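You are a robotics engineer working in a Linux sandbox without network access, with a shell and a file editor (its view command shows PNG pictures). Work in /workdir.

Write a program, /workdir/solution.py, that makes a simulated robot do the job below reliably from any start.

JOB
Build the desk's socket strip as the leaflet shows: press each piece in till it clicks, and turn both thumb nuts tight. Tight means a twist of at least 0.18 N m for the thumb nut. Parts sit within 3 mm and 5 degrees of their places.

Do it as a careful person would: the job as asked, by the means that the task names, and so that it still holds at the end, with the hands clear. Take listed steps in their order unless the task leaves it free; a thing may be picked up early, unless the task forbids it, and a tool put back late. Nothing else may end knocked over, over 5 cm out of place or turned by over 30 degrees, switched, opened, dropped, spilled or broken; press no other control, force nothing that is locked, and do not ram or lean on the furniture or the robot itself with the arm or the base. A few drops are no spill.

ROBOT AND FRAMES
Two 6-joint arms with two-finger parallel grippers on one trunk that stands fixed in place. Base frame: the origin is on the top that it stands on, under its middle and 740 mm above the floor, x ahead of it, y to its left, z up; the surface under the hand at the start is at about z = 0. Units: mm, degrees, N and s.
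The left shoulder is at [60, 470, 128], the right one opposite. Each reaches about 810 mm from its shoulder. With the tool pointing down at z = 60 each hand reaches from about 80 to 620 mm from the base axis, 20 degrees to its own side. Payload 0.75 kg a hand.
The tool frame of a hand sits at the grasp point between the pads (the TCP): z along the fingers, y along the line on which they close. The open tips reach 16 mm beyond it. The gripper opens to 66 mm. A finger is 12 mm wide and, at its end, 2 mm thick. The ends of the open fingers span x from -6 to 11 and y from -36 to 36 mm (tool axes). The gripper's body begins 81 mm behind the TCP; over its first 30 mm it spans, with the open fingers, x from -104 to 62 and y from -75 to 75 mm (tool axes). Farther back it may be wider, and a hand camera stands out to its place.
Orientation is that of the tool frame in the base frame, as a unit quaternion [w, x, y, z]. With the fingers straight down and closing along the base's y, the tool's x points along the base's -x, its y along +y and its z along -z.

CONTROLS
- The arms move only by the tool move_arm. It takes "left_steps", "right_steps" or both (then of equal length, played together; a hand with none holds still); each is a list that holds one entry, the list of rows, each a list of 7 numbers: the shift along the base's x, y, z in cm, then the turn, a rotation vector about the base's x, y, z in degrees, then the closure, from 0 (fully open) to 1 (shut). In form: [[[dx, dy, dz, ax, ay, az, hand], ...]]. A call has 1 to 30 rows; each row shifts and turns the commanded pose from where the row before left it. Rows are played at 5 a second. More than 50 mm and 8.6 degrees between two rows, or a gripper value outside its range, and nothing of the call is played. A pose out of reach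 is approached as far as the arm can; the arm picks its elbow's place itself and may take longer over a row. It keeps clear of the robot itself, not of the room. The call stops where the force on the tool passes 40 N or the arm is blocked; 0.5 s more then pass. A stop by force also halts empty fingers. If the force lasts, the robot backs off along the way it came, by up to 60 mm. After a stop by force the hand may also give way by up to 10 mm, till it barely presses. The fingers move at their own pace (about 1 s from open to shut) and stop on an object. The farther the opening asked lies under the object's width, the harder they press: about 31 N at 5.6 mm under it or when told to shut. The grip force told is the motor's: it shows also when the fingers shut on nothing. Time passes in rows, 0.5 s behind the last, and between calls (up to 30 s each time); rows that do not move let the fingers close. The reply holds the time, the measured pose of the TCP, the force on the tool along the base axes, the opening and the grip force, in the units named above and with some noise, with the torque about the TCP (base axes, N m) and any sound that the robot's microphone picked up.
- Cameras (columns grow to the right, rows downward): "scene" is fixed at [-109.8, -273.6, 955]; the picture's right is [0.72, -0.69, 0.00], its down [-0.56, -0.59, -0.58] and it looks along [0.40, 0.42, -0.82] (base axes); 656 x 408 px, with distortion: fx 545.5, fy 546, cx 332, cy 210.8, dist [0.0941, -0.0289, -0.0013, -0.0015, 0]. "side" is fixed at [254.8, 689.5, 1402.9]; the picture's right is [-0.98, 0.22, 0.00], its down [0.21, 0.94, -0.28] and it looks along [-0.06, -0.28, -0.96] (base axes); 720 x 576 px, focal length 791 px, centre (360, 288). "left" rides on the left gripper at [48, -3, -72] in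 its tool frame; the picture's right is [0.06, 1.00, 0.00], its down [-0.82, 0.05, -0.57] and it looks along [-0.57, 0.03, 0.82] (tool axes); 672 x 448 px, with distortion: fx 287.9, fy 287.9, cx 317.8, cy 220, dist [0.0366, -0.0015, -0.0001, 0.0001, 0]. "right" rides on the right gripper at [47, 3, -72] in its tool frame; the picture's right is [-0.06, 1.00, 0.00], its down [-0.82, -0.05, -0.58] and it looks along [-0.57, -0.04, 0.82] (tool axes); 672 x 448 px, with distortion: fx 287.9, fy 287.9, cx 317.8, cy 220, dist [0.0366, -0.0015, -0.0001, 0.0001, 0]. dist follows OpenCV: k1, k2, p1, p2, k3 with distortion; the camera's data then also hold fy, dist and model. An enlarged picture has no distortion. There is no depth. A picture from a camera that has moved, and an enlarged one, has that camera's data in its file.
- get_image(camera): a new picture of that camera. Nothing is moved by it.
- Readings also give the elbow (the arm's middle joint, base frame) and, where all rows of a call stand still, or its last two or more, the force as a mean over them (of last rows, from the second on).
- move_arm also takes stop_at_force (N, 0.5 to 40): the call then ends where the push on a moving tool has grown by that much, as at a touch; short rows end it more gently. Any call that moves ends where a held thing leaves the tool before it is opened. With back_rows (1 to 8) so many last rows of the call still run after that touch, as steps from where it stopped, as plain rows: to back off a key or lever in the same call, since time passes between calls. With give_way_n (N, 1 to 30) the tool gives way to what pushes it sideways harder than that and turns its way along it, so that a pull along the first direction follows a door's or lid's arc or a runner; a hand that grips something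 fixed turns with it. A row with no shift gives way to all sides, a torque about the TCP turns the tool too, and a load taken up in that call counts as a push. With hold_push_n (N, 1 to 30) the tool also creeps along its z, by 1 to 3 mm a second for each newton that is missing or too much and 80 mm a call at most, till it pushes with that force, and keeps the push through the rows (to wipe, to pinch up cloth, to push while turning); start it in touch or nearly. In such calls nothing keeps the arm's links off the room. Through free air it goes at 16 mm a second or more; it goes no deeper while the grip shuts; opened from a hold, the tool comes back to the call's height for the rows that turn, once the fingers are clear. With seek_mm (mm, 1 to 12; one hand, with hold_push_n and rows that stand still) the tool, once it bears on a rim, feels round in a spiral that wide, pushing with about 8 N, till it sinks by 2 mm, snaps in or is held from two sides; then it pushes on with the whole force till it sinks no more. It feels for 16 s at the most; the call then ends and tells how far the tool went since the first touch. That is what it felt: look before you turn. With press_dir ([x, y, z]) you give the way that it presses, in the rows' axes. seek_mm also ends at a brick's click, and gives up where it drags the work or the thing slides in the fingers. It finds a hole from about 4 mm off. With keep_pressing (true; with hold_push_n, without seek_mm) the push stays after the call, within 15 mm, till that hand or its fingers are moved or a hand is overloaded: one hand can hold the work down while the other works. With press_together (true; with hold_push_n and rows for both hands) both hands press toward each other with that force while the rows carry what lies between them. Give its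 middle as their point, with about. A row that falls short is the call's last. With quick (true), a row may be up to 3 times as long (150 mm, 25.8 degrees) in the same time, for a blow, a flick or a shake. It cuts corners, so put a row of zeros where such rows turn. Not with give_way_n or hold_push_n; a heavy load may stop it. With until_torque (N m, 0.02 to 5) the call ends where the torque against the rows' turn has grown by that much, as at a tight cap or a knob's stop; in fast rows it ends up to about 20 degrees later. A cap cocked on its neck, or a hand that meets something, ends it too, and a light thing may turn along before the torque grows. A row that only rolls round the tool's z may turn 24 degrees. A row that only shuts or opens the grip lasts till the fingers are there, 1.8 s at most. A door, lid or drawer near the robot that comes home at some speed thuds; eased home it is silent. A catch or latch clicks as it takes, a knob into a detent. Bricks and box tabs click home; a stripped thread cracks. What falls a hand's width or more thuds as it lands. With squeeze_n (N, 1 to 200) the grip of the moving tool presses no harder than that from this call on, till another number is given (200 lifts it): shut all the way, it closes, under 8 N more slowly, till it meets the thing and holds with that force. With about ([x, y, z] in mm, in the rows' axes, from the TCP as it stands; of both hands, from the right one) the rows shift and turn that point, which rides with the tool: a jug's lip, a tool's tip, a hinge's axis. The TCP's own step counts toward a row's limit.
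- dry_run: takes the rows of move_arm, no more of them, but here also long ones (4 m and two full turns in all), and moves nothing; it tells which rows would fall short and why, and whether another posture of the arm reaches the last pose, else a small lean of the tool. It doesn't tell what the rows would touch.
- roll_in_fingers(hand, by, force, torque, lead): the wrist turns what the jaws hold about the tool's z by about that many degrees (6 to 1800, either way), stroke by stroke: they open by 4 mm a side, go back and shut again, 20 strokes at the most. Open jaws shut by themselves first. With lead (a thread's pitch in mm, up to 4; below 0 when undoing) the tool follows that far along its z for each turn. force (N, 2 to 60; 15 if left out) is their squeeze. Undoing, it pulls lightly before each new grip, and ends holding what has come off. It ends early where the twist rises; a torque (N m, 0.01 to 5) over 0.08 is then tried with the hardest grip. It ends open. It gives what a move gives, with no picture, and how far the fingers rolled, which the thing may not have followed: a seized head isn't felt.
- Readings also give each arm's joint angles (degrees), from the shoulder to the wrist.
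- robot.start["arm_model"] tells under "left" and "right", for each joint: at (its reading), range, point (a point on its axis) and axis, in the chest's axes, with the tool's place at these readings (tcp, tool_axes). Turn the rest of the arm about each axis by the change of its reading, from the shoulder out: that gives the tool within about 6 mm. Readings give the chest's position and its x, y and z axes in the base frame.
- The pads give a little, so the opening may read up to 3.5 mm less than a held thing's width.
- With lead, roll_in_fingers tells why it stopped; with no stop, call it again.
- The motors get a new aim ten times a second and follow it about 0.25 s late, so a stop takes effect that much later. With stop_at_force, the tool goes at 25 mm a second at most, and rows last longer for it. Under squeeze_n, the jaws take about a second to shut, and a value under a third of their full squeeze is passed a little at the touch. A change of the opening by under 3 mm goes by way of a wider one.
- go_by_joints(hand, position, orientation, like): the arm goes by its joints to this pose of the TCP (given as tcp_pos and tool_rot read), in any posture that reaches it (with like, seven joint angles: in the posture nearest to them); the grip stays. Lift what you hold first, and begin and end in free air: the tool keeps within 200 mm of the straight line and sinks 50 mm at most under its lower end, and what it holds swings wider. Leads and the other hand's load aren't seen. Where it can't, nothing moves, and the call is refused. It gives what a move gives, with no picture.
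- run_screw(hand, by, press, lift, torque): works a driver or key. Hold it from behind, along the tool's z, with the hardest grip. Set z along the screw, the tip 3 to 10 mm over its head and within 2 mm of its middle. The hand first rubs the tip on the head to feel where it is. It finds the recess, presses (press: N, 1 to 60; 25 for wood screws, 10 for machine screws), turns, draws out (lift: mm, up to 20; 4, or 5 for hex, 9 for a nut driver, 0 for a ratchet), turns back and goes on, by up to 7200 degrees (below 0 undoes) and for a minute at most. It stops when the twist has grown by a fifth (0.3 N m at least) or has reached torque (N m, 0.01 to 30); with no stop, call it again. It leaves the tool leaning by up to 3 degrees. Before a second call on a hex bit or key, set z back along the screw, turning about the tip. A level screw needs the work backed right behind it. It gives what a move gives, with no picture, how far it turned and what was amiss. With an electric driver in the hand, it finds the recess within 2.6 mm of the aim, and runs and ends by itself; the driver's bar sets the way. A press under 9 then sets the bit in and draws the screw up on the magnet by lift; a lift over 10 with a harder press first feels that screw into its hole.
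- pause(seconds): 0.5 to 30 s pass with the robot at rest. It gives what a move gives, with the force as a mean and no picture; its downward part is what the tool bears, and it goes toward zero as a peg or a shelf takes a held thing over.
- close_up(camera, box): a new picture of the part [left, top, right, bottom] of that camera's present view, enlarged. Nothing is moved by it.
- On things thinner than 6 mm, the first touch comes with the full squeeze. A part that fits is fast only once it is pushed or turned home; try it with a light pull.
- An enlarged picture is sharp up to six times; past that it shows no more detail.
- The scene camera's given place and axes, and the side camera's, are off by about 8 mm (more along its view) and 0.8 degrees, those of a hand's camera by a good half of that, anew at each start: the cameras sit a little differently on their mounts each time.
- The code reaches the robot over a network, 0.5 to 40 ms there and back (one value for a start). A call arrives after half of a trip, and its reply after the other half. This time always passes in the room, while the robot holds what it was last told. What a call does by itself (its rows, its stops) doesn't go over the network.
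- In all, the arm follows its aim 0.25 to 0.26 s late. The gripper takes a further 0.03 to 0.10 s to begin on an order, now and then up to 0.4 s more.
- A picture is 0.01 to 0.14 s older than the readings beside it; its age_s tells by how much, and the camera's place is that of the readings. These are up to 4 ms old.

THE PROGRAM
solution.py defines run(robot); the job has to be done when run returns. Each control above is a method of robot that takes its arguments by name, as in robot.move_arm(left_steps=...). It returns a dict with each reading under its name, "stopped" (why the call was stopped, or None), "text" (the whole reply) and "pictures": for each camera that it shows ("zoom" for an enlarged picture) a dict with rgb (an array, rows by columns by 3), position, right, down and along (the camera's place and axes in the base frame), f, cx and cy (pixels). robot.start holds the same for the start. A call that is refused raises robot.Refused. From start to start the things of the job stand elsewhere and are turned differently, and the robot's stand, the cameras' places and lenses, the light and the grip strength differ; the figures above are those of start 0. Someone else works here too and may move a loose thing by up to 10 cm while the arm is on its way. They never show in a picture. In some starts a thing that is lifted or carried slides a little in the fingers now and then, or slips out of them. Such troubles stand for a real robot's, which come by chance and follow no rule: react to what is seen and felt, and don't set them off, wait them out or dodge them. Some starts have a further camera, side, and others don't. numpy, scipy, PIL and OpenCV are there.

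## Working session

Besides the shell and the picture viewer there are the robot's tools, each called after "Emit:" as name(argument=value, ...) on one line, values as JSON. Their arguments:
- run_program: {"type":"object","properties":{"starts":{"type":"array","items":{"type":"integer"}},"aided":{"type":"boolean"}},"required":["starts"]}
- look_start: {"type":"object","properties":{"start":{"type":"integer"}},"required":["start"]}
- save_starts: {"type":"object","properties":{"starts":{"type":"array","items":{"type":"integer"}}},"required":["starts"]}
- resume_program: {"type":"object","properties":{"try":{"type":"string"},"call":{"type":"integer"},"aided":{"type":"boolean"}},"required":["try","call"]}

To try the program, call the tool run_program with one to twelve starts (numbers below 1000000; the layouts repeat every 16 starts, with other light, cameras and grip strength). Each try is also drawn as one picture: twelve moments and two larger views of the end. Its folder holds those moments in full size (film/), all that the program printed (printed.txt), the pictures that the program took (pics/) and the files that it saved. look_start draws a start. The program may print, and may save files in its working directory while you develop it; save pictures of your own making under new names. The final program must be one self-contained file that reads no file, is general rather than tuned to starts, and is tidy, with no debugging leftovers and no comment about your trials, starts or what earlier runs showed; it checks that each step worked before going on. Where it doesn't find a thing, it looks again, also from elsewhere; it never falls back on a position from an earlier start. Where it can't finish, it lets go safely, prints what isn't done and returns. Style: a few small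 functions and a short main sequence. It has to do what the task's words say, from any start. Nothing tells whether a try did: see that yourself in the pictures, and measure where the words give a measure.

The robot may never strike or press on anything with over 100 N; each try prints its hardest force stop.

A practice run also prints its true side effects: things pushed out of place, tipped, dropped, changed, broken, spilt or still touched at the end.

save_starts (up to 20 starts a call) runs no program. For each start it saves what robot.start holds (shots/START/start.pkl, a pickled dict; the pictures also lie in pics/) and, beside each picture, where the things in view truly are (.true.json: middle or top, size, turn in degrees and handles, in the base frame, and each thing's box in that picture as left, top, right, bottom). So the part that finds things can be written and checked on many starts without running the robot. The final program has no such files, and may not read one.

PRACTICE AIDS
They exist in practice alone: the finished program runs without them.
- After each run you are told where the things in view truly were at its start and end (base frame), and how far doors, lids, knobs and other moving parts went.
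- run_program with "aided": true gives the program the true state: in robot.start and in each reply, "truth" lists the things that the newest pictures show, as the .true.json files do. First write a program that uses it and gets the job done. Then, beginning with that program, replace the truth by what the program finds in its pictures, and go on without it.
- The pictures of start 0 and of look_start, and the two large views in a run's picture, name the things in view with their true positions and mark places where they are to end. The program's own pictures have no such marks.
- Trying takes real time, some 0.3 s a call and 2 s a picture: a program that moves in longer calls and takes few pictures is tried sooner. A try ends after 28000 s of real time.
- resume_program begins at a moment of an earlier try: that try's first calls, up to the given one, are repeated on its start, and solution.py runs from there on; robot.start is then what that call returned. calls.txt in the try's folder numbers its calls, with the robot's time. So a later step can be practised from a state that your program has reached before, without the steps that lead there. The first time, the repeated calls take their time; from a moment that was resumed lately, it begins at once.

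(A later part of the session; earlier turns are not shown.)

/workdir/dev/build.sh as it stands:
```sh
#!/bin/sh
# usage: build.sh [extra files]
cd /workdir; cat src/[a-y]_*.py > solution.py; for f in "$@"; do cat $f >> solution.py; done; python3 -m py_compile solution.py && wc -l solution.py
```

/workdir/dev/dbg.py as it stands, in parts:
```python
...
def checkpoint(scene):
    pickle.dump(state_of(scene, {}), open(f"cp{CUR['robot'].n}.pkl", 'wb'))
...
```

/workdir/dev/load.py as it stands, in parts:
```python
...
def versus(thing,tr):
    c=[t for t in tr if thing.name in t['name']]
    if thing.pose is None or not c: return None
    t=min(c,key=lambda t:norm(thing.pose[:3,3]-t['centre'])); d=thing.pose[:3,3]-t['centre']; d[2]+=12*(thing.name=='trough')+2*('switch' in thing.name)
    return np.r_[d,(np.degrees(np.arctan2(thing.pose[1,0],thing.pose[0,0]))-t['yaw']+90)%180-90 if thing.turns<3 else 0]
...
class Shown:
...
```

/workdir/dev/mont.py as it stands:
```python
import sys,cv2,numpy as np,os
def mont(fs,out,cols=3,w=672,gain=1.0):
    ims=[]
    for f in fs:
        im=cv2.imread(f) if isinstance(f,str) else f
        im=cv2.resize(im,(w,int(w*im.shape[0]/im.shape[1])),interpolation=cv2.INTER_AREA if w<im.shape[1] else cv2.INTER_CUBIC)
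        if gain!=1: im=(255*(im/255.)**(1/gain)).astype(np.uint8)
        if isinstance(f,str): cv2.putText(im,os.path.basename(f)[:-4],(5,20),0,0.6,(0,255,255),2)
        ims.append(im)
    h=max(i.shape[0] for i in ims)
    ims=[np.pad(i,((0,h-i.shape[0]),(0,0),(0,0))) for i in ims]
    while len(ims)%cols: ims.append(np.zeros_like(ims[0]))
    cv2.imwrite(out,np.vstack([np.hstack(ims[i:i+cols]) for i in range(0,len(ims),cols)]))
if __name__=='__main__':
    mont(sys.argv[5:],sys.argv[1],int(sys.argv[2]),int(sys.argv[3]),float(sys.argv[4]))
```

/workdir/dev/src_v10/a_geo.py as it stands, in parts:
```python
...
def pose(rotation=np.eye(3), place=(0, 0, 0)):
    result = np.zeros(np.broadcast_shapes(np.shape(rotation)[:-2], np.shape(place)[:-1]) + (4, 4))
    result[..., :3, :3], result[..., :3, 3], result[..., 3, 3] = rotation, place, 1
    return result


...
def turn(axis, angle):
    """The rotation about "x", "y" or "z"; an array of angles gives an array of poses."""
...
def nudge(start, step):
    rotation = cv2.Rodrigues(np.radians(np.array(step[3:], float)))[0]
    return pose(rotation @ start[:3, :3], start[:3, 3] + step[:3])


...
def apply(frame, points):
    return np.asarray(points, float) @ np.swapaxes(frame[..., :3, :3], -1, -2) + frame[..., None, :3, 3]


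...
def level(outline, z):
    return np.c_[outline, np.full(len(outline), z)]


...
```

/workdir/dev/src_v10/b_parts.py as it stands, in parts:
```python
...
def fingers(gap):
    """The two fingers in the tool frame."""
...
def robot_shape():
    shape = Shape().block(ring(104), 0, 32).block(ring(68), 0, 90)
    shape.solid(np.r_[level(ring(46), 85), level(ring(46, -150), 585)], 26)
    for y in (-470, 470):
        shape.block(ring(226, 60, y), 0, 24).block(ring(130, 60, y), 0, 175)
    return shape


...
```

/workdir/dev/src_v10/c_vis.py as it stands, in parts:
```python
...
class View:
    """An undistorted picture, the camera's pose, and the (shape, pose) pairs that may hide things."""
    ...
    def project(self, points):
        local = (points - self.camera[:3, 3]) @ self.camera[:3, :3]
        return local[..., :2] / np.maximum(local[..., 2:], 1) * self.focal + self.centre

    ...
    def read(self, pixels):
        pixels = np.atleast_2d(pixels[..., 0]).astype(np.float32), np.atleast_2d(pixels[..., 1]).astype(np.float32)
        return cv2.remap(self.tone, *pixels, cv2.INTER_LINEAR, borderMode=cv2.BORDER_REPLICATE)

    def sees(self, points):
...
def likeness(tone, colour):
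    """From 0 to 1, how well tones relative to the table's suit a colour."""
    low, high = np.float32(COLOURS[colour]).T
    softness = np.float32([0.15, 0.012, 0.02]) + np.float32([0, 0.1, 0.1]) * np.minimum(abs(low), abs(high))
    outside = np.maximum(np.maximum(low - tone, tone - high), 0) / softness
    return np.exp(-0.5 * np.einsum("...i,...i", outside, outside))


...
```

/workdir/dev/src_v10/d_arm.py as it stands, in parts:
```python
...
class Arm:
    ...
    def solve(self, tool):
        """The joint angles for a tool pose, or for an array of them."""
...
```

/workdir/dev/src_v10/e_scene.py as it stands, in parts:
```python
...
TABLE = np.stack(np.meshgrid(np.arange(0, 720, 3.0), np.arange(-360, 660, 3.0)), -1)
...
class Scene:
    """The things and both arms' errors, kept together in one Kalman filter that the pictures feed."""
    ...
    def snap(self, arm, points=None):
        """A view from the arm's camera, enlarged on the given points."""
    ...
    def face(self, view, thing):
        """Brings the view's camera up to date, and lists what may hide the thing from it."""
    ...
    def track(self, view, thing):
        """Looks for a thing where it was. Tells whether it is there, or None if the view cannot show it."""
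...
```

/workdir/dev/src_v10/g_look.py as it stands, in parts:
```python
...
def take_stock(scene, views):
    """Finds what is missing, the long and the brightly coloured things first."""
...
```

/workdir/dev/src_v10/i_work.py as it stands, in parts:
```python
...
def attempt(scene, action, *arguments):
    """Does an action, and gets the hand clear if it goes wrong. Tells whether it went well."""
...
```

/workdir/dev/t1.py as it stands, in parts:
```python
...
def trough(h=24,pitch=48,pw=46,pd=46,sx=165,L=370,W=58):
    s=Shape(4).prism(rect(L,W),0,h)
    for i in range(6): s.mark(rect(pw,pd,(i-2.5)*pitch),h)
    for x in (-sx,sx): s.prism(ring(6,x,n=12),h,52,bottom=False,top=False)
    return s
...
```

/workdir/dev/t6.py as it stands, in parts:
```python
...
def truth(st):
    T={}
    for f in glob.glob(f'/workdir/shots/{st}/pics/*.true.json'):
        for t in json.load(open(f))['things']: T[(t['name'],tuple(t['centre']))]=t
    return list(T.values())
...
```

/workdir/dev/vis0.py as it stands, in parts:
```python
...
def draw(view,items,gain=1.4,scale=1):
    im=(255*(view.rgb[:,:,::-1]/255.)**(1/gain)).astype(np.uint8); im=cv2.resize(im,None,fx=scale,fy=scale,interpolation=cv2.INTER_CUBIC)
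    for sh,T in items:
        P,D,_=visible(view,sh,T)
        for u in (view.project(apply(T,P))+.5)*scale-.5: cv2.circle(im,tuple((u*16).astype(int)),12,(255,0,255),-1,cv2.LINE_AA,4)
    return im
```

Emit:
run_program(starts=[172,173,174,175,185,176,177,178,180,184,186,189])

```text
start 172: the program ran to its end; ended at 1252 s after 799 calls; force stops 0; side effects: none; picture: runs/044_start172/film.png
truly, at the start (base frame, mm): socket trough middle [292.0, 266.0, 26.0], turned -85.0 degrees; face frame middle [172.0, 132.0, 8.0], turned 90.0 degrees; black switch module middle [404.0, 473.0, 19.0], turned -80.0 degrees; grey fuse module middle [485.0, 166.0, 17.0], turned -18.0 degrees; white socket module middle [389.0, 147.0, 17.0], turned 73.0 degrees; red socket module middle [82.0, 291.0, 17.0], turned -8.0 degrees; green charging module middle [416.0, 364.0, 17.0], turned -131.0 degrees; blue network module middle [430.0, 274.0, 17.0], turned -37.0 degrees; thumb nut middle [318.0, -36.0, 8.0], turned -133.0 degrees; yellow network insert middle [310.0, -99.0, 15.0], turned 27.0 degrees; thumb nut middle [285.0, -262.0, 8.0], turned 43.0 degrees; yellow network insert middle [186.0, -299.0, 15.0], turned -28.0 degrees; white charger middle [476.0, 14.0, 12.0], turned 151.0 degrees; black charger middle [440.0, -61.0, 12.0], turned 102.0 degrees; orange fuse carrier middle [271.0, 34.0, 15.0], turned -162.0 degrees; blue label bottle middle [420.0, -428.0, 67.0], turned -90.0 degrees
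truly, at the end (base frame, mm): socket trough middle [290.0, 267.0, 26.0], turned -84.0 degrees; face frame middle [290.0, 267.0, 32.0], turned 96.0 degrees; black switch module middle [278.0, 388.0, 27.0], turned -84.0 degrees; grey fuse module middle [283.0, 340.0, 25.0], turned -175.0 degrees; white socket module middle [287.0, 291.0, 25.0], turned 96.0 degrees; red socket module middle [292.0, 242.0, 25.0], turned -84.0 degrees; green charging module middle [297.0, 193.0, 26.0], turned 95.0 degrees; blue network module middle [302.0, 145.0, 25.0], turned -84.0 degrees; thumb nut middle [274.0, 434.0, 48.0], turned 114.0 degrees; yellow network insert middle [301.0, 156.0, 41.0], turned 95.0 degrees; thumb nut middle [306.0, 99.0, 48.0], turned -7.0 degrees; yellow network insert middle [303.0, 134.0, 41.0], turned 97.0 degrees; white charger middle [287.0, 291.0, 52.0], turned -84.0 degrees; black charger middle [292.0, 242.0, 57.0], turned -84.0 degrees; orange fuse carrier middle [283.0, 340.0, 41.0], turned -117.0 degrees; red label bottle middle [330.0, -428.0, 67.0], turned -90.0 degrees
The socket strip is built.

start 173: the program ran to its end; ended at 1253 s after 838 calls; force stops 0; side effects: none; picture: runs/044_start173/film.png
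truly, at the start (base frame, mm): socket trough middle [176.0, 131.0, 26.0], turned -75.0 degrees; face frame middle [403.0, 129.0, 8.0], turned -91.0 degrees; black switch module middle [478.0, 292.0, 19.0], turned -76.0 degrees; grey fuse module middle [577.0, 387.0, 17.0], turned -46.0 degrees; white socket module middle [321.0, 198.0, 17.0], turned 16.0 degrees; red socket module middle [339.0, 405.0, 17.0], turned -169.0 degrees; green charging module middle [482.0, 125.0, 17.0], turned -101.0 degrees; blue network module middle [434.0, 424.0, 17.0], turned -126.0 degrees; thumb nut middle [210.0, -104.0, 8.0], turned -114.0 degrees; yellow network insert middle [301.0, -28.0, 15.0], turned 131.0 degrees; thumb nut middle [115.0, -141.0, 8.0], turned -45.0 degrees; yellow network insert middle [509.0, -68.0, 15.0], turned 165.0 degrees; white charger middle [560.0, -163.0, 12.0], turned -88.0 degrees; black charger middle [308.0, -230.0, 12.0], turned -119.0 degrees; orange fuse carrier middle [329.0, 13.0, 15.0], turned -86.0 degrees; red spray head middle [251.0, -340.0, 37.0], turned -90.0 degrees
truly, at the end (base frame, mm): socket trough middle [175.0, 131.0, 26.0], turned -75.0 degrees; face frame middle [176.0, 132.0, 32.0], turned -75.0 degrees; black switch module middle [145.0, 250.0, 28.0], turned 105.0 degrees; grey fuse module middle [157.0, 202.0, 25.0], turned 105.0 degrees; white socket module middle [169.0, 155.0, 25.0], turned -76.0 degrees; red socket module middle [182.0, 108.0, 25.0], turned 105.0 degrees; green charging module middle [194.0, 60.0, 25.0], turned -76.0 degrees; blue network module middle [206.0, 13.0, 25.0], turned 105.0 degrees; thumb nut middle [218.0, -31.0, 48.0], turned -136.0 degrees; yellow network insert middle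 [204.0, 23.0, 41.0], turned -75.0 degrees; thumb nut middle [133.0, 294.0, 48.0], turned 174.0 degrees; yellow network insert middle [209.0, 2.0, 41.0], turned -76.0 degrees; white charger middle [169.0, 155.0, 52.0], turned 104.0 degrees; black charger middle [181.0, 108.0, 58.0], turned 104.0 degrees; orange fuse carrier middle [157.0, 202.0, 41.0], turned 7.0 degrees; red label bottle middle [330.0, -428.0, 67.0], turned -90.0 degrees
The socket strip is built.

start 174: the program ran to its end; ended at 770 s after 312 calls; force stops 0; side effects: none; picture: runs/044_start174/film.png
truly, at the start (base frame, mm): socket trough middle [330.0, 134.0, 26.0], turned 92.0 degrees; face frame middle [405.0, 170.0, 8.0], turned -90.0 degrees; black switch module middle [486.0, 361.0, 19.0], turned 69.0 degrees; grey fuse module middle [147.0, 270.0, 17.0], turned 95.0 degrees; white socket module middle [591.0, 433.0, 17.0], turned 5.0 degrees; red socket module middle [264.0, 392.0, 17.0], turned -22.0 degrees; green charging module middle [194.0, 138.0, 17.0], turned -42.0 degrees; blue network module middle [345.0, 413.0, 17.0], turned -42.0 degrees; thumb nut middle [184.0, -156.0, 8.0], turned 125.0 degrees; yellow network insert middle [357.0, -148.0, 15.0], turned -172.0 degrees; thumb nut middle [543.0, -110.0, 8.0], turned 150.0 degrees; yellow network insert middle [433.0, -167.0, 15.0], turned -60.0 degrees; white charger middle [164.0, 29.0, 12.0], turned -125.0 degrees; black charger middle [527.0, -238.0, 12.0], turned -60.0 degrees; orange fuse carrier middle [639.0, -83.0, 15.0], turned -139.0 degrees; red spray head middle [251.0, -290.0, 37.0], turned -90.0 degrees
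truly, at the end (base frame, mm): socket trough middle [330.0, 134.0, 26.0], turned 92.0 degrees; face frame middle [405.0, 170.0, 8.0], turned -90.0 degrees; black switch module middle [486.0, 361.0, 19.0], turned 69.0 degrees; grey fuse module middle [147.0, 270.0, 17.0], turned 95.0 degrees; white socket module middle [591.0, 433.0, 17.0], turned 5.0 degrees; red socket module middle [264.0, 392.0, 17.0], turned -22.0 degrees; green charging module middle [219.0, 80.0, 17.0], turned -38.0 degrees; blue network module middle [345.0, 413.0, 17.0], turned -42.0 degrees; thumb nut middle [184.0, -156.0, 8.0], turned 125.0 degrees; yellow network insert middle [357.0, -148.0, 15.0], turned -172.0 degrees; thumb nut middle [543.0, -110.0, 8.0], turned 150.0 degrees; yellow network insert middle [433.0, -167.0, 15.0], turned -60.0 degrees; white charger middle [164.0, 29.0, 12.0], turned -125.0 degrees; black charger middle [527.0, -238.0, 12.0], turned -60.0 degrees; orange fuse carrier middle [639.0, -83.0, 15.0], turned -139.0 degrees; red label bottle middle [330.0, -378.0, 67.0], turned -90.0 degrees
Trouble: the trough's yellow mark was not seen.
Trouble: the trough's yellow mark was not seen.
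Trouble: the trough's yellow mark was not seen.
Trouble: the trough's yellow mark was not seen.
Trouble: the trough's yellow mark was not seen.
Trouble: the trough's yellow mark was not seen.
Trouble: the trough's yellow mark was not seen.
Trouble: the trough's yellow mark was not seen.
Trouble: the trough's yellow mark was not seen.
Trouble: the trough's yellow mark was not seen.
Trouble: the trough's yellow mark was not seen.
Trouble: the trough's yellow mark was not seen.
Trouble: the trough's yellow mark was not seen.
Trouble: the trough's yellow mark was not seen.
Trouble: the trough's yellow mark was not seen.
Trouble: the trough's yellow mark was not seen.
Trouble: the trough's yellow mark was not seen.
Trouble: the trough's yellow mark was not seen.
Trouble: the trough's yellow mark was not seen.
Trouble: the trough's yellow mark was not seen.
Not fitted: black switch module, grey fuse module, white socket module, red socket module, green charging module, blue network module, face frame, thumb nut, thumb nut, yellow network insert, yellow network insert, orange fuse carrier, white charger, black charger.

start 175: the program ran to its end; ended at 1371 s after 855 calls; force stops 0; side effects: none; picture: runs/044_start175/film.png
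truly, at the start (base frame, mm): socket trough middle [298.0, 114.0, 26.0], turned -85.0 degrees; face frame middle [402.0, 103.0, 8.0], turned -90.0 degrees; black switch module middle [200.0, 221.0, 19.0], turned -149.0 degrees; grey fuse module middle [120.0, 304.0, 17.0], turned -41.0 degrees; white socket module middle [319.0, 355.0, 17.0], turned 30.0 degrees; red socket module middle [345.0, 479.0, 17.0], turned 110.0 degrees; green charging module middle [473.0, 388.0, 17.0], turned -93.0 degrees; blue network module middle [239.0, 445.0, 17.0], turned -148.0 degrees; thumb nut middle [215.0, -135.0, 8.0], turned -158.0 degrees; yellow network insert middle [201.0, -185.0, 15.0], turned -79.0 degrees; thumb nut middle [307.0, -210.0, 8.0], turned -88.0 degrees; yellow network insert middle [465.0, 96.0, 15.0], turned -95.0 degrees; white charger middle [162.0, -247.0, 12.0], turned -47.0 degrees; black charger middle [534.0, -237.0, 12.0], turned 33.0 degrees; orange fuse carrier middle [468.0, -206.0, 15.0], turned 61.0 degrees; leaflet middle [608.0, 79.0, 133.0], turned -86.0 degrees
truly, at the end (base frame, mm): socket trough middle [290.0, 108.0, 26.0], turned -86.0 degrees; face frame middle [290.0, 108.0, 32.0], turned -87.0 degrees; black switch module middle [282.0, 230.0, 27.0], turned -86.0 degrees; grey fuse module middle [285.0, 181.0, 25.0], turned -87.0 degrees; white socket module middle [288.0, 132.0, 25.0], turned -86.0 degrees; red socket module middle [291.0, 83.0, 25.0], turned 94.0 degrees; green charging module middle [294.0, 34.0, 25.0], turned -87.0 degrees; blue network module middle [298.0, -14.0, 25.0], turned -87.0 degrees; thumb nut middle [279.0, 275.0, 48.0], turned -104.0 degrees; yellow network insert middle [298.0, -25.0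, 41.0], turned -86.0 degrees; thumb nut middle [301.0, -60.0, 48.0], turned -100.0 degrees; yellow network insert middle [297.0, -3.0, 41.0], turned -87.0 degrees; white charger middle [288.0, 132.0, 52.0], turned 94.0 degrees; black charger middle [291.0, 83.0, 58.0], turned 94.0 degrees; orange fuse carrier middle [285.0, 181.0, 41.0], turned 83.0 degrees; red label bottle middle [330.0, -428.0, 67.0], turned -90.0 degrees
Trouble: neither hand can get at the yellow network insert.
Trouble: there is no clear way for the right hand.
The socket strip is built.

start 185: the program ran to its end; ended at 1213 s after 810 calls; force stops 0; side effects: none; picture: runs/044_start185/film.png
truly, at the start (base frame, mm): socket trough middle [308.0, 97.0, 26.0], turned -92.0 degrees; face frame middle [397.0, 102.0, 8.0], turned -87.0 degrees; black switch module middle [164.0, 98.0, 19.0], turned -90.0 degrees; grey fuse module middle [318.0, 353.0, 17.0], turned 17.0 degrees; white socket module middle [370.0, 450.0, 17.0], turned 178.0 degrees; red socket module middle [108.0, 305.0, 17.0], turned 51.0 degrees; green charging module middle [488.0, 482.0, 17.0], turned -94.0 degrees; blue network module middle [277.0, 446.0, 17.0], turned 34.0 degrees; thumb nut middle [96.0, -28.0, 8.0], turned -143.0 degrees; yellow network insert middle [461.0, -27.0, 15.0], turned -78.0 degrees; thumb nut middle [568.0, -164.0, 8.0], turned 147.0 degrees; yellow network insert middle [498.0, 11.0, 15.0], turned 45.0 degrees; white charger middle [202.0, -232.0, 12.0], turned -73.0 degrees; black charger middle [301.0, -227.0, 12.0], turned 3.0 degrees; orange fuse carrier middle [348.0, -275.0, 15.0], turned -22.0 degrees; leaflet middle [631.0, 111.0, 133.0], turned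 -90.0 degrees
truly, at the end (base frame, mm): socket trough middle [304.0, 90.0, 26.0], turned -93.0 degrees; face frame middle [305.0, 91.0, 32.0], turned -93.0 degrees; black switch module middle [311.0, 213.0, 27.0], turned -93.0 degrees; grey fuse module middle [308.0, 164.0, 25.0], turned -93.0 degrees; white socket module middle [306.0, 115.0, 25.0], turned 88.0 degrees; red socket module middle [303.0, 66.0, 25.0], turned 87.0 degrees; green charging module middle [300.0, 17.0, 25.0], turned 87.0 degrees; blue network module middle [298.0, -32.0, 25.0], turned 87.0 degrees; thumb nut middle [314.0, 258.0, 48.0], turned -104.0 degrees; yellow network insert middle [297.0, -43.0, 41.0], turned -93.0 degrees; thumb nut middle [295.0, -77.0, 48.0], turned 90.0 degrees; yellow network insert middle [298.0, -21.0, 41.0], turned 87.0 degrees; white charger middle [306.0, 115.0, 52.0], turned 87.0 degrees; black charger middle [303.0, 66.0, 57.0], turned 87.0 degrees; orange fuse carrier middle [308.0, 164.0, 41.0], turned 170.0 degrees; red label bottle middle [330.0, -428.0, 67.0], turned -90.0 degrees
Trouble: the thumb nut has slid in the fingers.
The socket strip is built.

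start 176: the program ran to its end; ended at 1227 s after 817 calls; force stops 0; side effects: none; picture: runs/044_start176/film.png
truly, at the start (base frame, mm): socket trough middle [287.0, 245.0, 26.0], turned -91.0 degrees; face frame middle [378.0, 228.0, 8.0], turned -92.0 degrees; black switch module middle [179.0, 573.0, 19.0], turned 138.0 degrees; grey fuse module middle [408.0, 482.0, 17.0], turned -84.0 degrees; white socket module middle [498.0, 579.0, 17.0], turned -47.0 degrees; red socket module middle [230.0, 498.0, 17.0], turned 77.0 degrees; green charging module middle [61.0, 325.0, 17.0], turned -61.0 degrees; blue network module middle [343.0, 587.0, 17.0], turned -17.0 degrees; thumb nut middle [533.0, -42.0, 8.0], turned -21.0 degrees; yellow network insert middle [200.0, 18.0, 15.0], turned -21.0 degrees; thumb nut middle [448.0, 22.0, 8.0], turned -4.0 degrees; yellow network insert middle [221.0, 88.0, 15.0], turned -22.0 degrees; white charger middle [440.0, -150.0, 12.0], turned 120.0 degrees; black charger middle [250.0, -134.0, 12.0], turned -126.0 degrees; orange fuse carrier middle [383.0, 13.0, 15.0], turned 100.0 degrees; blue label bottle middle [420.0, -328.0, 67.0], turned -90.0 degrees
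truly, at the end (base frame, mm): socket trough middle [284.0, 248.0, 26.0], turned -92.0 degrees; face frame middle [284.0, 247.0, 32.0], turned -93.0 degrees; black switch module middle [289.0, 370.0, 27.0], turned 88.0 degrees; grey fuse module middle [287.0, 321.0, 25.0], turned 177.0 degrees; white socket module middle [285.0, 272.0, 25.0], turned -92.0 degrees; red socket module middle [283.0, 223.0, 25.0], turned 88.0 degrees; green charging module middle [281.0, 174.0, 26.0], turned 88.0 degrees; blue network module middle [279.0, 125.0, 25.0], turned -93.0 degrees; thumb nut middle [277.0, 80.0, 48.0], turned -47.0 degrees; yellow network insert middle [280.0, 136.0, 41.0], turned -92.0 degrees; thumb nut middle [291.0, 415.0, 48.0], turned -105.0 degrees; yellow network insert middle [279.0, 114.0, 41.0], turned 87.0 degrees; white charger middle [285.0, 272.0, 52.0], turned -92.0 degrees; black charger middle [283.0, 222.0, 57.0], turned -92.0 degrees; orange fuse carrier middle [287.0, 321.0, 41.0], turned -14.0 degrees; red label bottle middle [330.0, -328.0, 67.0], turned -90.0 degrees
Trouble: the left arm fell short.
Trouble: there is no clear way for the left hand.
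The socket strip is built.

start 177: the simulator could not run this start; take another

start 178: the program ran to its end; ended at 1501 s after 925 calls; force stops 0; side effects: none; picture: runs/044_start178/film.png
truly, at the start (base frame, mm): socket trough middle [306.0, 240.0, 26.0], turned -83.0 degrees; face frame middle [407.0, 264.0, 8.0], turned -91.0 degrees; black switch module middle [489.0, 390.0, 19.0], turned 95.0 degrees; grey fuse module middle [180.0, 241.0, 17.0], turned 163.0 degrees; white socket module middle [241.0, 546.0, 17.0], turned -12.0 degrees; red socket module middle [190.0, 383.0, 17.0], turned -76.0 degrees; green charging module middle [482.0, 298.0, 17.0], turned -14.0 degrees; blue network module middle [479.0, 560.0, 17.0], turned 153.0 degrees; thumb nut middle [485.0, 146.0, 8.0], turned 55.0 degrees; yellow network insert middle [156.0, 17.0, 15.0], turned 57.0 degrees; thumb nut middle [500.0, -118.0, 8.0], turned -29.0 degrees; yellow network insert middle [90.0, -12.0, 15.0], turned -105.0 degrees; white charger middle [160.0, 106.0, 12.0], turned -155.0 degrees; black charger middle [531.0, 10.0, 12.0], turned -10.0 degrees; orange fuse carrier middle [228.0, 8.0, 15.0], turned 69.0 degrees; spray caddy middle [299.0, -500.0, 21.0], turned -90.0 degrees
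truly, at the end (base frame, mm): socket trough middle [298.0, 244.0, 26.0], turned -84.0 degrees; face frame middle [297.0, 244.0, 32.0], turned -84.0 degrees; black switch module middle [285.0, 366.0, 27.0], turned -84.0 degrees; grey fuse module middle [290.0, 317.0, 25.0], turned -174.0 degrees; white socket module middle [295.0, 269.0, 25.0], turned -84.0 degrees; red socket module middle [300.0, 220.0, 25.0], turned -84.0 degrees; green charging module middle [306.0, 171.0, 25.0], turned -84.0 degrees; blue network module middle [311.0, 122.0, 25.0], turned 96.0 degrees; thumb nut middle [280.0, 411.0, 48.0], turned 111.0 degrees; yellow network insert middle [312.0, 111.0, 41.0], turned 96.0 degrees; thumb nut middle [316.0, 77.0, 48.0], turned -18.0 degrees; yellow network insert middle [310.0, 133.0, 41.0], turned -84.0 degrees; white charger middle [295.0, 269.0, 52.0], turned -84.0 degrees; black charger middle [301.0, 219.0, 57.0], turned 96.0 degrees; orange fuse carrier middle [290.0, 317.0, 41.0], turned -146.0 degrees; spray caddy middle [299.0, -500.0, 21.0], turned -90.0 degrees
Trouble: the black switch module is not where it was.
Trouble: the left arm was stopped: stopped in row 8 (left hand): the held thing left the tool; the commanded pose is now the measured one.
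Trouble: the black charger does not sit in the fingers as it should.
The socket strip is built.

start 180: the program ran to its end; ended at 1271 s after 817 calls; force stops 0; side effects: none; picture: runs/044_start180/film.png
truly, at the start (base frame, mm): socket trough middle [230.0, 170.0, 26.0], turned -90.0 degrees; face frame middle [355.0, 170.0, 8.0], turned -90.0 degrees; black switch module middle [276.0, 452.0, 19.0], turned -57.0 degrees; grey fuse module middle [440.0, 427.0, 17.0], turned 73.0 degrees; white socket module middle [418.0, 507.0, 17.0], turned 155.0 degrees; red socket module middle [434.0, 179.0, 17.0], turned 45.0 degrees; green charging module middle [153.0, 345.0, 17.0], turned -112.0 degrees; blue network module middle [355.0, 428.0, 17.0], turned -121.0 degrees; thumb nut middle [294.0, 60.0, 8.0], turned 11.0 degrees; yellow network insert middle [233.0, -46.0, 15.0], turned -35.0 degrees; thumb nut middle [362.0, -146.0, 8.0], turned 41.0 degrees; yellow network insert middle [147.0, 155.0, 15.0], turned -121.0 degrees; white charger middle [437.0, 3.0, 12.0], turned -34.0 degrees; black charger middle [93.0, -50.0, 12.0], turned -12.0 degrees; orange fuse carrier middle [476.0, -164.0, 15.0], turned 43.0 degrees; blue label bottle middle [370.0, -378.0, 67.0], turned -90.0 degrees
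truly, at the end (base frame, mm): socket trough middle [226.0, 174.0, 26.0], turned -90.0 degrees; face frame middle [226.0, 174.0, 32.0], turned -90.0 degrees; black switch module middle [226.0, 297.0, 27.0], turned -90.0 degrees; grey fuse module middle [227.0, 248.0, 25.0], turned -90.0 degrees; white socket module middle [226.0, 199.0, 26.0], turned 90.0 degrees; red socket module middle [226.0, 150.0, 25.0], turned 90.0 degrees; green charging module middle [227.0, 101.0, 25.0], turned -90.0 degrees; blue network module middle [227.0, 52.0, 25.0], turned 90.0 degrees; thumb nut middle [226.0, 6.0, 48.0], turned -46.0 degrees; yellow network insert middle [227.0, 63.0, 41.0], turned 90.0 degrees; thumb nut middle [227.0, 342.0, 48.0], turned -6.0 degrees; yellow network insert middle [227.0, 41.0, 41.0], turned -90.0 degrees; white charger middle [227.0, 200.0, 53.0], turned -90.0 degrees; black charger middle [226.0, 150.0, 57.0], turned 90.0 degrees; orange fuse carrier middle [227.0, 248.0, 41.0], turned 162.0 degrees; red label bottle middle [280.0, -378.0, 67.0], turned -90.0 degrees
Trouble: the black charger is not where it was.
The socket strip is built.

start 184: the program ran to its end; ended at 1163 s after 784 calls; force stops 0; side effects: none; picture: runs/044_start184/film.png
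truly, at the start (base frame, mm): socket trough middle [296.0, 101.0, 26.0], turned -90.0 degrees; face frame middle [384.0, 129.0, 8.0], turned -86.0 degrees; black switch module middle [480.0, 314.0, 19.0], turned -158.0 degrees; grey fuse module middle [99.0, 310.0, 17.0], turned 100.0 degrees; white socket module middle [613.0, 409.0, 17.0], turned -28.0 degrees; red socket module middle [217.0, 499.0, 17.0], turned -164.0 degrees; green charging module middle [419.0, 403.0, 17.0], turned 163.0 degrees; blue network module middle [294.0, 414.0, 17.0], turned 139.0 degrees; thumb nut middle [505.0, -164.0, 8.0], turned -151.0 degrees; yellow network insert middle [466.0, 166.0, 15.0], turned 162.0 degrees; thumb nut middle [114.0, 30.0, 8.0], turned -126.0 degrees; yellow network insert middle [173.0, -60.0, 15.0], turned 173.0 degrees; white charger middle [359.0, -205.0, 12.0], turned -136.0 degrees; black charger middle [118.0, -243.0, 12.0], turned -160.0 degrees; orange fuse carrier middle [418.0, -156.0, 23.0], turned -32.0 degrees; leaflet middle [629.0, 120.0, 133.0], turned -90.0 degrees
truly, at the end (base frame, mm): socket trough middle [289.0, 106.0, 26.0], turned -87.0 degrees; face frame middle [289.0, 107.0, 32.0], turned -87.0 degrees; black switch module middle [283.0, 229.0, 27.0], turned 93.0 degrees; grey fuse module middle [286.0, 180.0, 25.0], turned 93.0 degrees; white socket module middle [288.0, 131.0, 25.0], turned -87.0 degrees; red socket module middle [291.0, 82.0, 25.0], turned 92.0 degrees; green charging module middle [293.0, 33.0, 25.0], turned 93.0 degrees; blue network module middle [296.0, -16.0, 25.0], turned 94.0 degrees; thumb nut middle [298.0, -61.0, 48.0], turned 128.0 degrees; yellow network insert middle [295.0, -5.0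, 41.0], turned -87.0 degrees; thumb nut middle [281.0, 274.0, 48.0], turned -167.0 degrees; yellow network insert middle [296.0, -27.0, 42.0], turned 94.0 degrees; white charger middle [288.0, 131.0, 53.0], turned 93.0 degrees; black charger middle [291.0, 81.0, 57.0], turned 92.0 degrees; orange fuse carrier middle [286.0, 180.0, 42.0], turned 135.0 degrees; red label bottle middle [330.0, -428.0, 67.0], turned -90.0 degrees
The socket strip is built.

start 186: the program ran to its end; ended at 1648 s after 976 calls; force stops 0; side effects: none; picture: runs/044_start186/film.png
truly, at the start (base frame, mm): socket trough middle [177.0, 72.0, 26.0], turned 118.0 degrees; face frame middle [410.0, 127.0, 8.0], turned -111.0 degrees; black switch module middle [252.0, 311.0, 19.0], turned -43.0 degrees; grey fuse module middle [527.0, 373.0, 17.0], turned 105.0 degrees; white socket module middle [623.0, 430.0, 17.0], turned -124.0 degrees; red socket module middle [450.0, 361.0, 17.0], turned -86.0 degrees; green charging module middle [382.0, 391.0, 17.0], turned -13.0 degrees; blue network module middle [137.0, 330.0, 17.0], turned -123.0 degrees; thumb nut middle [140.0, -153.0, 8.0], turned 153.0 degrees; yellow network insert middle [507.0, -128.0, 15.0], turned -73.0 degrees; thumb nut middle [405.0, -217.0, 8.0], turned -166.0 degrees; yellow network insert middle [349.0, -180.0, 15.0], turned 167.0 degrees; white charger middle [323.0, -270.0, 12.0], turned 32.0 degrees; black charger middle [564.0, -248.0, 12.0], turned 111.0 degrees; orange fuse carrier middle [493.0, -85.0, 15.0], turned -96.0 degrees; blue spray head middle [341.0, -340.0, 37.0], turned -90.0 degrees
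truly, at the end (base frame, mm): socket trough middle [174.0, 75.0, 26.0], turned 117.0 degrees; face frame middle [174.0, 75.0, 32.0], turned 117.0 degrees; black switch module middle [230.0, -34.0, 27.0], turned -62.0 degrees; grey fuse module middle [207.0, 9.0, 25.0], turned 117.0 degrees; white socket module middle [185.0, 53.0, 25.0], turned 117.0 degrees; red socket module middle [163.0, 97.0, 25.0], turned -63.0 degrees; green charging module middle [141.0, 140.0, 25.0], turned -63.0 degrees; blue network module middle [118.0, 184.0, 25.0], turned -63.0 degrees; thumb nut middle [250.0, -75.0, 48.0], turned 152.0 degrees; yellow network insert middle [123.0, 174.0, 41.0], turned -63.0 degrees; thumb nut middle [98.0, 224.0, 48.0], turned 163.0 degrees; yellow network insert middle [113.0, 194.0, 41.0], turned 116.0 degrees; white charger middle [186.0, 52.0, 52.0], turned -63.0 degrees; black charger middle [163.0, 96.0, 57.0], turned -63.0 degrees; orange fuse carrier middle [207.0, 9.0, 41.0], turned 46.0 degrees; red label bottle middle [330.0, -428.0, 67.0], turned -90.0 degrees
Trouble: the fingers did not get down around the white socket module.
Trouble: the fingers did not get down around the orange fuse carrier.
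Trouble: the black charger is not where it was.
Trouble: the black charger is not where it was.
Trouble: the black charger is not where it was.
Trouble: the black charger is not where it was.
The socket strip is built.

start 189: the program ran to its end; ended at 1304 s after 834 calls; force stops 0; side effects: none; picture: runs/044_start189/film.png
truly, at the start (base frame, mm): socket trough middle [176.0, 131.0, 26.0], turned -75.0 degrees; face frame middle [403.0, 129.0, 8.0], turned -91.0 degrees; black switch module middle [478.0, 292.0, 19.0], turned -76.0 degrees; grey fuse module middle [577.0, 387.0, 17.0], turned -46.0 degrees; white socket module middle [321.0, 198.0, 17.0], turned 16.0 degrees; red socket module middle [339.0, 405.0, 17.0], turned -169.0 degrees; green charging module middle [482.0, 125.0, 17.0], turned -101.0 degrees; blue network module middle [434.0, 424.0, 17.0], turned -126.0 degrees; thumb nut middle [210.0, -104.0, 8.0], turned -114.0 degrees; yellow network insert middle [301.0, -28.0, 15.0], turned 131.0 degrees; thumb nut middle [115.0, -141.0, 8.0], turned -45.0 degrees; yellow network insert middle [509.0, -68.0, 15.0], turned 165.0 degrees; white charger middle [561.0, -163.0, 12.0], turned -88.0 degrees; black charger middle [308.0, -230.0, 12.0], turned -119.0 degrees; orange fuse carrier middle [329.0, 13.0, 15.0], turned -86.0 degrees; red spray head middle [251.0, -340.0, 37.0], turned -90.0 degrees
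truly, at the end (base frame, mm): socket trough middle [166.0, 129.0, 26.0], turned -76.0 degrees; face frame middle [166.0, 130.0, 32.0], turned -76.0 degrees; black switch module middle [136.0, 248.0, 27.0], turned 104.0 degrees; grey fuse module middle [148.0, 201.0, 25.0], turned 104.0 degrees; white socket module middle [160.0, 153.0, 25.0], turned -76.0 degrees; red socket module middle [172.0, 106.0, 25.0], turned 104.0 degrees; green charging module middle [184.0, 58.0, 26.0], turned -76.0 degrees; blue network module middle [196.0, 11.0, 25.0], turned 104.0 degrees; thumb nut middle [207.0, -34.0, 48.0], turned -173.0 degrees; yellow network insert middle [193.0, 21.0, 41.0], turned 106.0 degrees; thumb nut middle [125.0, 292.0, 48.0], turned -179.0 degrees; yellow network insert middle [199.0, 0.0, 41.0], turned -76.0 degrees; white charger middle [160.0, 153.0, 52.0], turned 104.0 degrees; black charger middle [172.0, 106.0, 57.0], turned -76.0 degrees; orange fuse carrier middle [148.0, 201.0, 41.0], turned 55.0 degrees; red label bottle middle [330.0, -428.0, 67.0], turned -90.0 degrees
Trouble: the green charging module is not where it was.
Trouble: the black charger is not where it was.
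The socket strip is built.
```

```bash
cd /workdir && P=runs/044_start174/pics; ls $P/*zoom.png | wc -l; python3 dev/mont.py v/a.png 3 520 1.0 $(ls $P/*zoom.png | sed -n '3,5p;7,9p;14,19p')
```

```text
133
```

View /workdir/v/a.png

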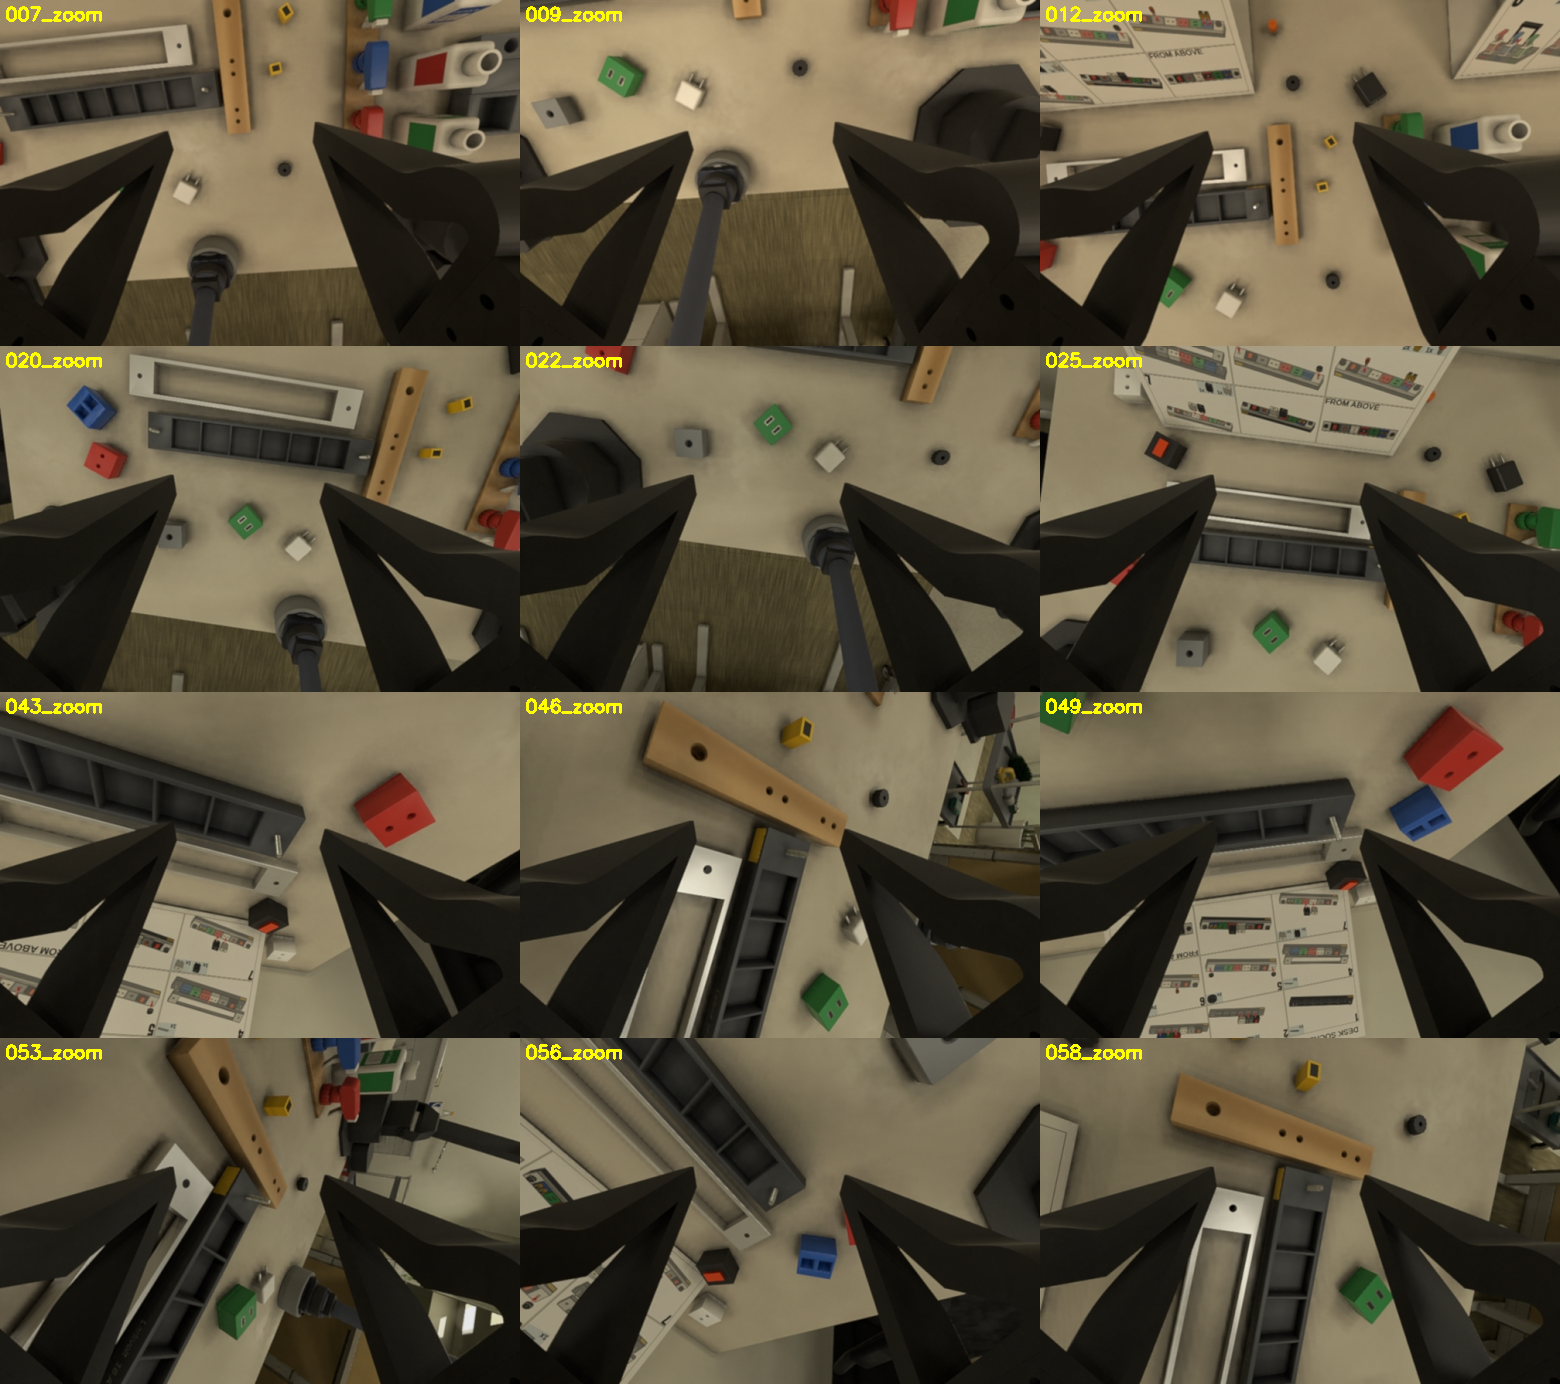

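```bash
cd /workdir/dev && cat > t83.py <<'EOF'
from load import *
LENS={'right':pose(Rotation.from_matrix(np.c_[[-0.06,1,0],[-0.82,-0.05,-0.58],[-0.57,-0.04,0.82]]).as_matrix(),[47,3,-72]),'left':pose(Rotation.from_matrix(np.c_[[0.06,1,0],[-0.82,0.05,-0.57],[-0.57,0.03,0.82]]).as_matrix(),[48,-3,-72])}
def pic(f):
    d=json.load(open(f[:-4]+'.json')); d['rgb']=cv2.imread(f)[:,:,::-1].copy()
    return d, pose(Rotation.from_matrix(np.c_[d['right'],d['down'],d['along']]).as_matrix(), d['position'])
def zooms(folder): return sorted(glob.glob(f'/workdir/runs/{folder}/pics/*zoom.png'),key=lambda f:int(f.split('/')[-1].split('_')[0]))
def table(f,side):
    d,c=pic(f); v=View(d,c,[(fingers(65),c@inv(LENS[side])),(robot_shape(),np.eye(4))]); g=level(TABLE[::5,::5].reshape(-1,2),0); return np.median(v.read(v.project(g[v.sees(g)]))[0],axis=0)
if __name__=='__main__':
    Z=zooms('044_start174'); t=table(Z[6],'left'); print('table',t)
    for k,(u,v_) in ((14,(758-520,843-692)),(16,(228,1180-1038)),(18,(1280-1040,1184-1038))):
        d,c=pic(Z[k]); v=View(d,c); p=np.array([[u,v_]])*672/520; tone=v.read(p)[0]-t; print(Z[k][-12:],tone,likeness(tone,'yellow'),d['rgb'][int(p[0,1]),int(p[0,0])])
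EOF
python3 t83.py
```

```text
table [4.81 0.08 0.27]
046_zoom.png [[-0.89  0.2   1.3 ]] [1.] [88 64  8]
053_zoom.png [[-1.01  0.19  1.43]] [1.] [81 60  6]
058_zoom.png [[-0.71  0.15  0.8 ]] [1.] [92 71 20]
```

Emit:
save_starts(starts=[174,186])

```text
shots/174: start.pkl, pics/000_scene.true.json, pics/000_right.true.json, pics/000_left.true.json, pics/000_side.true.json
shots/186: start.pkl, pics/000_scene.true.json, pics/000_right.true.json, pics/000_left.true.json, pics/000_side.true.json
```

```bash
cd /workdir/dev && cat > t84.py <<'EOF'
from t83 import *
def setup(folder):
    st=folder.split('start')[1]; rb=Shown(); rb.start=pickle.load(open(f'/workdir/shots/{st}/start.pkl','rb')); Z=zooms(folder)
    it=iter(Z[:2]); rb.close_up=lambda camera,box: dict(pictures=dict(zoom=pic(next(it))[0])); sc=Scene(rb)
    def shot(k,side,gap=66):
        arm=sc.arms[side]; d,c=pic(Z[k]); arm.reading=c@inv(inv(arm.mount)@arm.lens.camera); arm.joints=arm.solve(arm.reading); arm.gap=gap
        rb.close_up=lambda camera,box: dict(pictures=dict(zoom=d)); v=sc.snap(arm); v.rgb=d['rgb']; return v
    return sc,shot,Z
if __name__=='__main__':
    sc,shot,Z=setup('044_start174')
    V=[shot(k,int(k<6)) for k in range(2,13)]; take_stock(sc,V); tr=truth(174)
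    for t in sc.things: print(t.name,None if t.pose is None else t.pose[:3,3],t.missing,versus(t,tr))
    mark=np.array([[x, -29.3, z] for x in range(-178, -154, 4) for z in (-2, 1, 4)]); ims=[]
    for k in range(13,19):
        v=shot(k,0); r=sc.track(v,sc.trough); sc.face(v,sc.trough); im=draw(v,v.rgb,[(t.shape,t.pose) for t in sc.things[1:2]])
        for way in (np.eye(4),turn('z',180)):
            p=apply(sc.trough.pose@way,mark); print(k,r,likeness(v.read(v.project(p))[0],'yellow').mean(),v.sees(p).mean(),sc.trough.pose[:3,3])
            for u in v.project(p): cv2.circle(im,tuple(u.astype(int)),1,(0,255,0),-1)
        ims.append(im)
    mont(ims,'/workdir/v/a.png',3,520)
EOF
python3 t84.py
```

```text
block [360.83 -78.6   12.17] False None
trough [325.56 136.59  14.05] False [-4.44  2.59  0.05 -0.4 ]
black switch module [481.49 365.54  16.92] False [-4.51  4.54 -0.08 -0.03]
grey fuse module [140.13 273.8   17.03] False [-6.87  3.8   0.03  0.  ]
white socket module [586.43 438.03  17.  ] False [-4.57  5.03  0.   -0.17]
red socket module [257.2  400.38  16.93] False [-6.8   8.38 -0.07 -0.25]
green charging module [188.58 140.68  16.91] False [-5.42  2.68 -0.09  1.22]
blue network module [340.82 420.33  16.92] False [-4.18  7.33 -0.08  0.35]
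face frame [396.31 174.06   8.17] False [-8.69  4.06  0.17 -0.27]
thumb nut [ 542.79 -110.02    7.96] False [-0.21 -0.02 -0.04  0.  ]
thumb nut [ 179.18 -156.87    7.97] False [-4.82 -0.87 -0.03  0.  ]
yellow network insert [ 433.45 -168.84   14.93] False [ 0.45 -1.84 -0.07  6.53]
yellow network insert [ 353.01 -148.53   14.97] False [-3.99 -0.53 -0.03  9.4 ]
orange fuse carrier [643.57 -79.34  14.96] False [ 4.57  3.66 -0.04  0.  ]
white charger [157.32  31.47   9.5 ] False [-6.68  2.47 -2.5  -0.28]
black charger [ 528.15 -245.35    9.46] False [ 1.15 -7.35 -2.54 -0.69]
13 True 8.1612696e-29 0.0 [324.52 130.57  14.13]
13 True 1.4762947e-19 1.0 [324.52 130.57  14.13]
14 True 1.0 1.0 [322.42 132.28  14.13]
14 True 3.3088848e-27 0.0 [322.42 132.28  14.13]
15 True 1.5970763e-13 0.0 [322.31 131.5   14.19]
15 True 2.0090837e-20 1.0 [322.31 131.5   14.19]
16 True 1.0 1.0 [321.64 132.01  14.18]
16 True 1.1572675e-20 0.0 [321.64 132.01  14.18]
17 True 1.7891985e-16 0.0 [321.8  132.04  14.21]
17 True 1.2995341e-16 1.0 [321.8  132.04  14.21]
18 True 1.0 1.0 [321.65 132.07  14.21]
18 True 2.0838816e-26 0.0 [321.65 132.07  14.21]
```

```bash
cd /workdir/dev && cat > t85.py <<'EOF'
from t84 import *
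import t84,t83
_pic=t83.pic
mark=np.array([[x, -29.3, z] for x in range(-178, -154, 4) for z in (-2, 1, 4)])
for seed in range(int(sys.argv[1]),int(sys.argv[2])):
    rng=np.random.default_rng(seed)
    def noisy(f):
        d,c=_pic(f); c=nudge(c,rng.normal(size=6)*[.05,.05,.05,.03,.03,.03]); d['position']=c[:3,3]; d['right'],d['down'],d['along']=c[:3,:3].T; return d,c
    t84.pic=noisy
    sc,shot,Z=setup('044_start174'); V=[shot(k,int(k<6)) for k in range(2,13)]; take_stock(sc,V); tr=truth(174)
    bad=[(t.name,None if t.pose is None else t.pose[:3,3]) for t in sc.things[1:] if t.pose is None or norm(versus(t,tr)[:2])>15]
    out=[]
    for k in range(13,19):
        v=shot(k,0); r=sc.track(v,sc.trough); sc.face(v,sc.trough); p=apply(sc.trough.pose,mark); out.append((r,round(float((likeness(v.read(v.project(p))[0],'yellow')*v.sees(p)).mean()),2)))
    print(seed,[a.mounted for a in sc.arms],bad,out,flush=True)
EOF
python3 t85.py 0 5 & python3 t85.py 5 10; wait; cat ../runs/044_start174/pics/046_zoom.json; echo; sed -n 25,50p ../runs/044_start174/calls.txt | tr '\n' ';'
```

```text
5 [True, True] [] [(True, 0.0), (True, 1.0), (True, 0.0), (True, 1.0), (True, 0.0), (True, 1.0)]
0 [True, True] [] [(True, 0.0), (True, 1.0), (True, 0.0), (True, 1.0), (True, 0.0), (True, 1.0)]
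6 [True, True] [] [(True, 0.0), (True, 1.0), (True, 0.0), (True, 1.0), (True, 0.0), (True, 1.0)]
1 [True, True] [] [(True, 0.0), (True, 1.0), (True, 0.0), (True, 1.0), (True, 0.0), (True, 1.0)]
7 [True, True] [] [(True, 0.0), (True, 1.0), (True, 0.0), (True, 1.0), (True, 0.0), (True, 1.0)]
2 [True, True] [] [(True, 0.0), (True, 1.0), (True, 0.0), (True, 1.0), (True, 0.0), (True, 1.0)]
8 [True, True] [] [(True, 0.0), (True, 1.0), (True, 0.0), (True, 1.0), (True, 0.0), (True, 1.0)]
3 [True, True] [] [(True, 0.0), (True, 1.0), (True, 0.0), (True, 1.0), (True, 0.0), (True, 1.0)]
9 [True, True] [] [(True, 0.0), (True, 1.0), (True, 0.0), (True, 1.0), (True, 0.0), (True, 1.0)]
4 [True, True] [] [(True, 0.0), (True, 1.0), (True, 0.0), (True, 1.0), (True, 0.0), (True, 1.0)]
{"position": [474.4, -5.8, 211.0], "right": [-0.7945, -0.2148, 0.568], "down": [-0.2403, 0.9702, 0.0307], "along": [-0.5577, -0.1121, -0.8225], "f": 293.9, "cx": 324.9, "cy": 220.0, "age_s": 0.034}
25 49.5 s close_up;26 56.1 s move_arm;27 57.2 s move_arm;28 57.2 s close_up;29 63.9 s move_arm;30 69.8 s move_arm;31 69.8 s close_up;32 89.8 s move_arm;33 89.8 s close_up;34 95.1 s move_arm;35 95.1 s close_up;36 101.2 s move_arm;37 101.2 s close_up;38 108.1 s move_arm;39 109.2 s move_arm;40 109.2 s close_up;41 114.5 s move_arm;42 114.5 s close_up;43 118.2 s move_arm;44 118.2 s close_up;45 119.2 s move_arm;46 124.2 s move_arm;47 124.2 s close_up;48 129.5 s move_arm;49 129.5 s close_up;50 135.6 s move_arm;
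```

```bash
cd /workdir && cat > dev/cfg_survey.py <<'EOF'
RESUME=None; UPTO=None
def fit_part(scene, part):
    for _ in range(3):
        if not scene.oriented: attempt(scene, next_step, part)
    checkpoint(scene); print('oriented', scene.oriented, [t.name for t in scene.things if t.missing]); scene.parts = []
    return False
EOF
dev/build.sh dev/dbg.py dev/cfg_survey.py
```

```text
1884 solution.py
```

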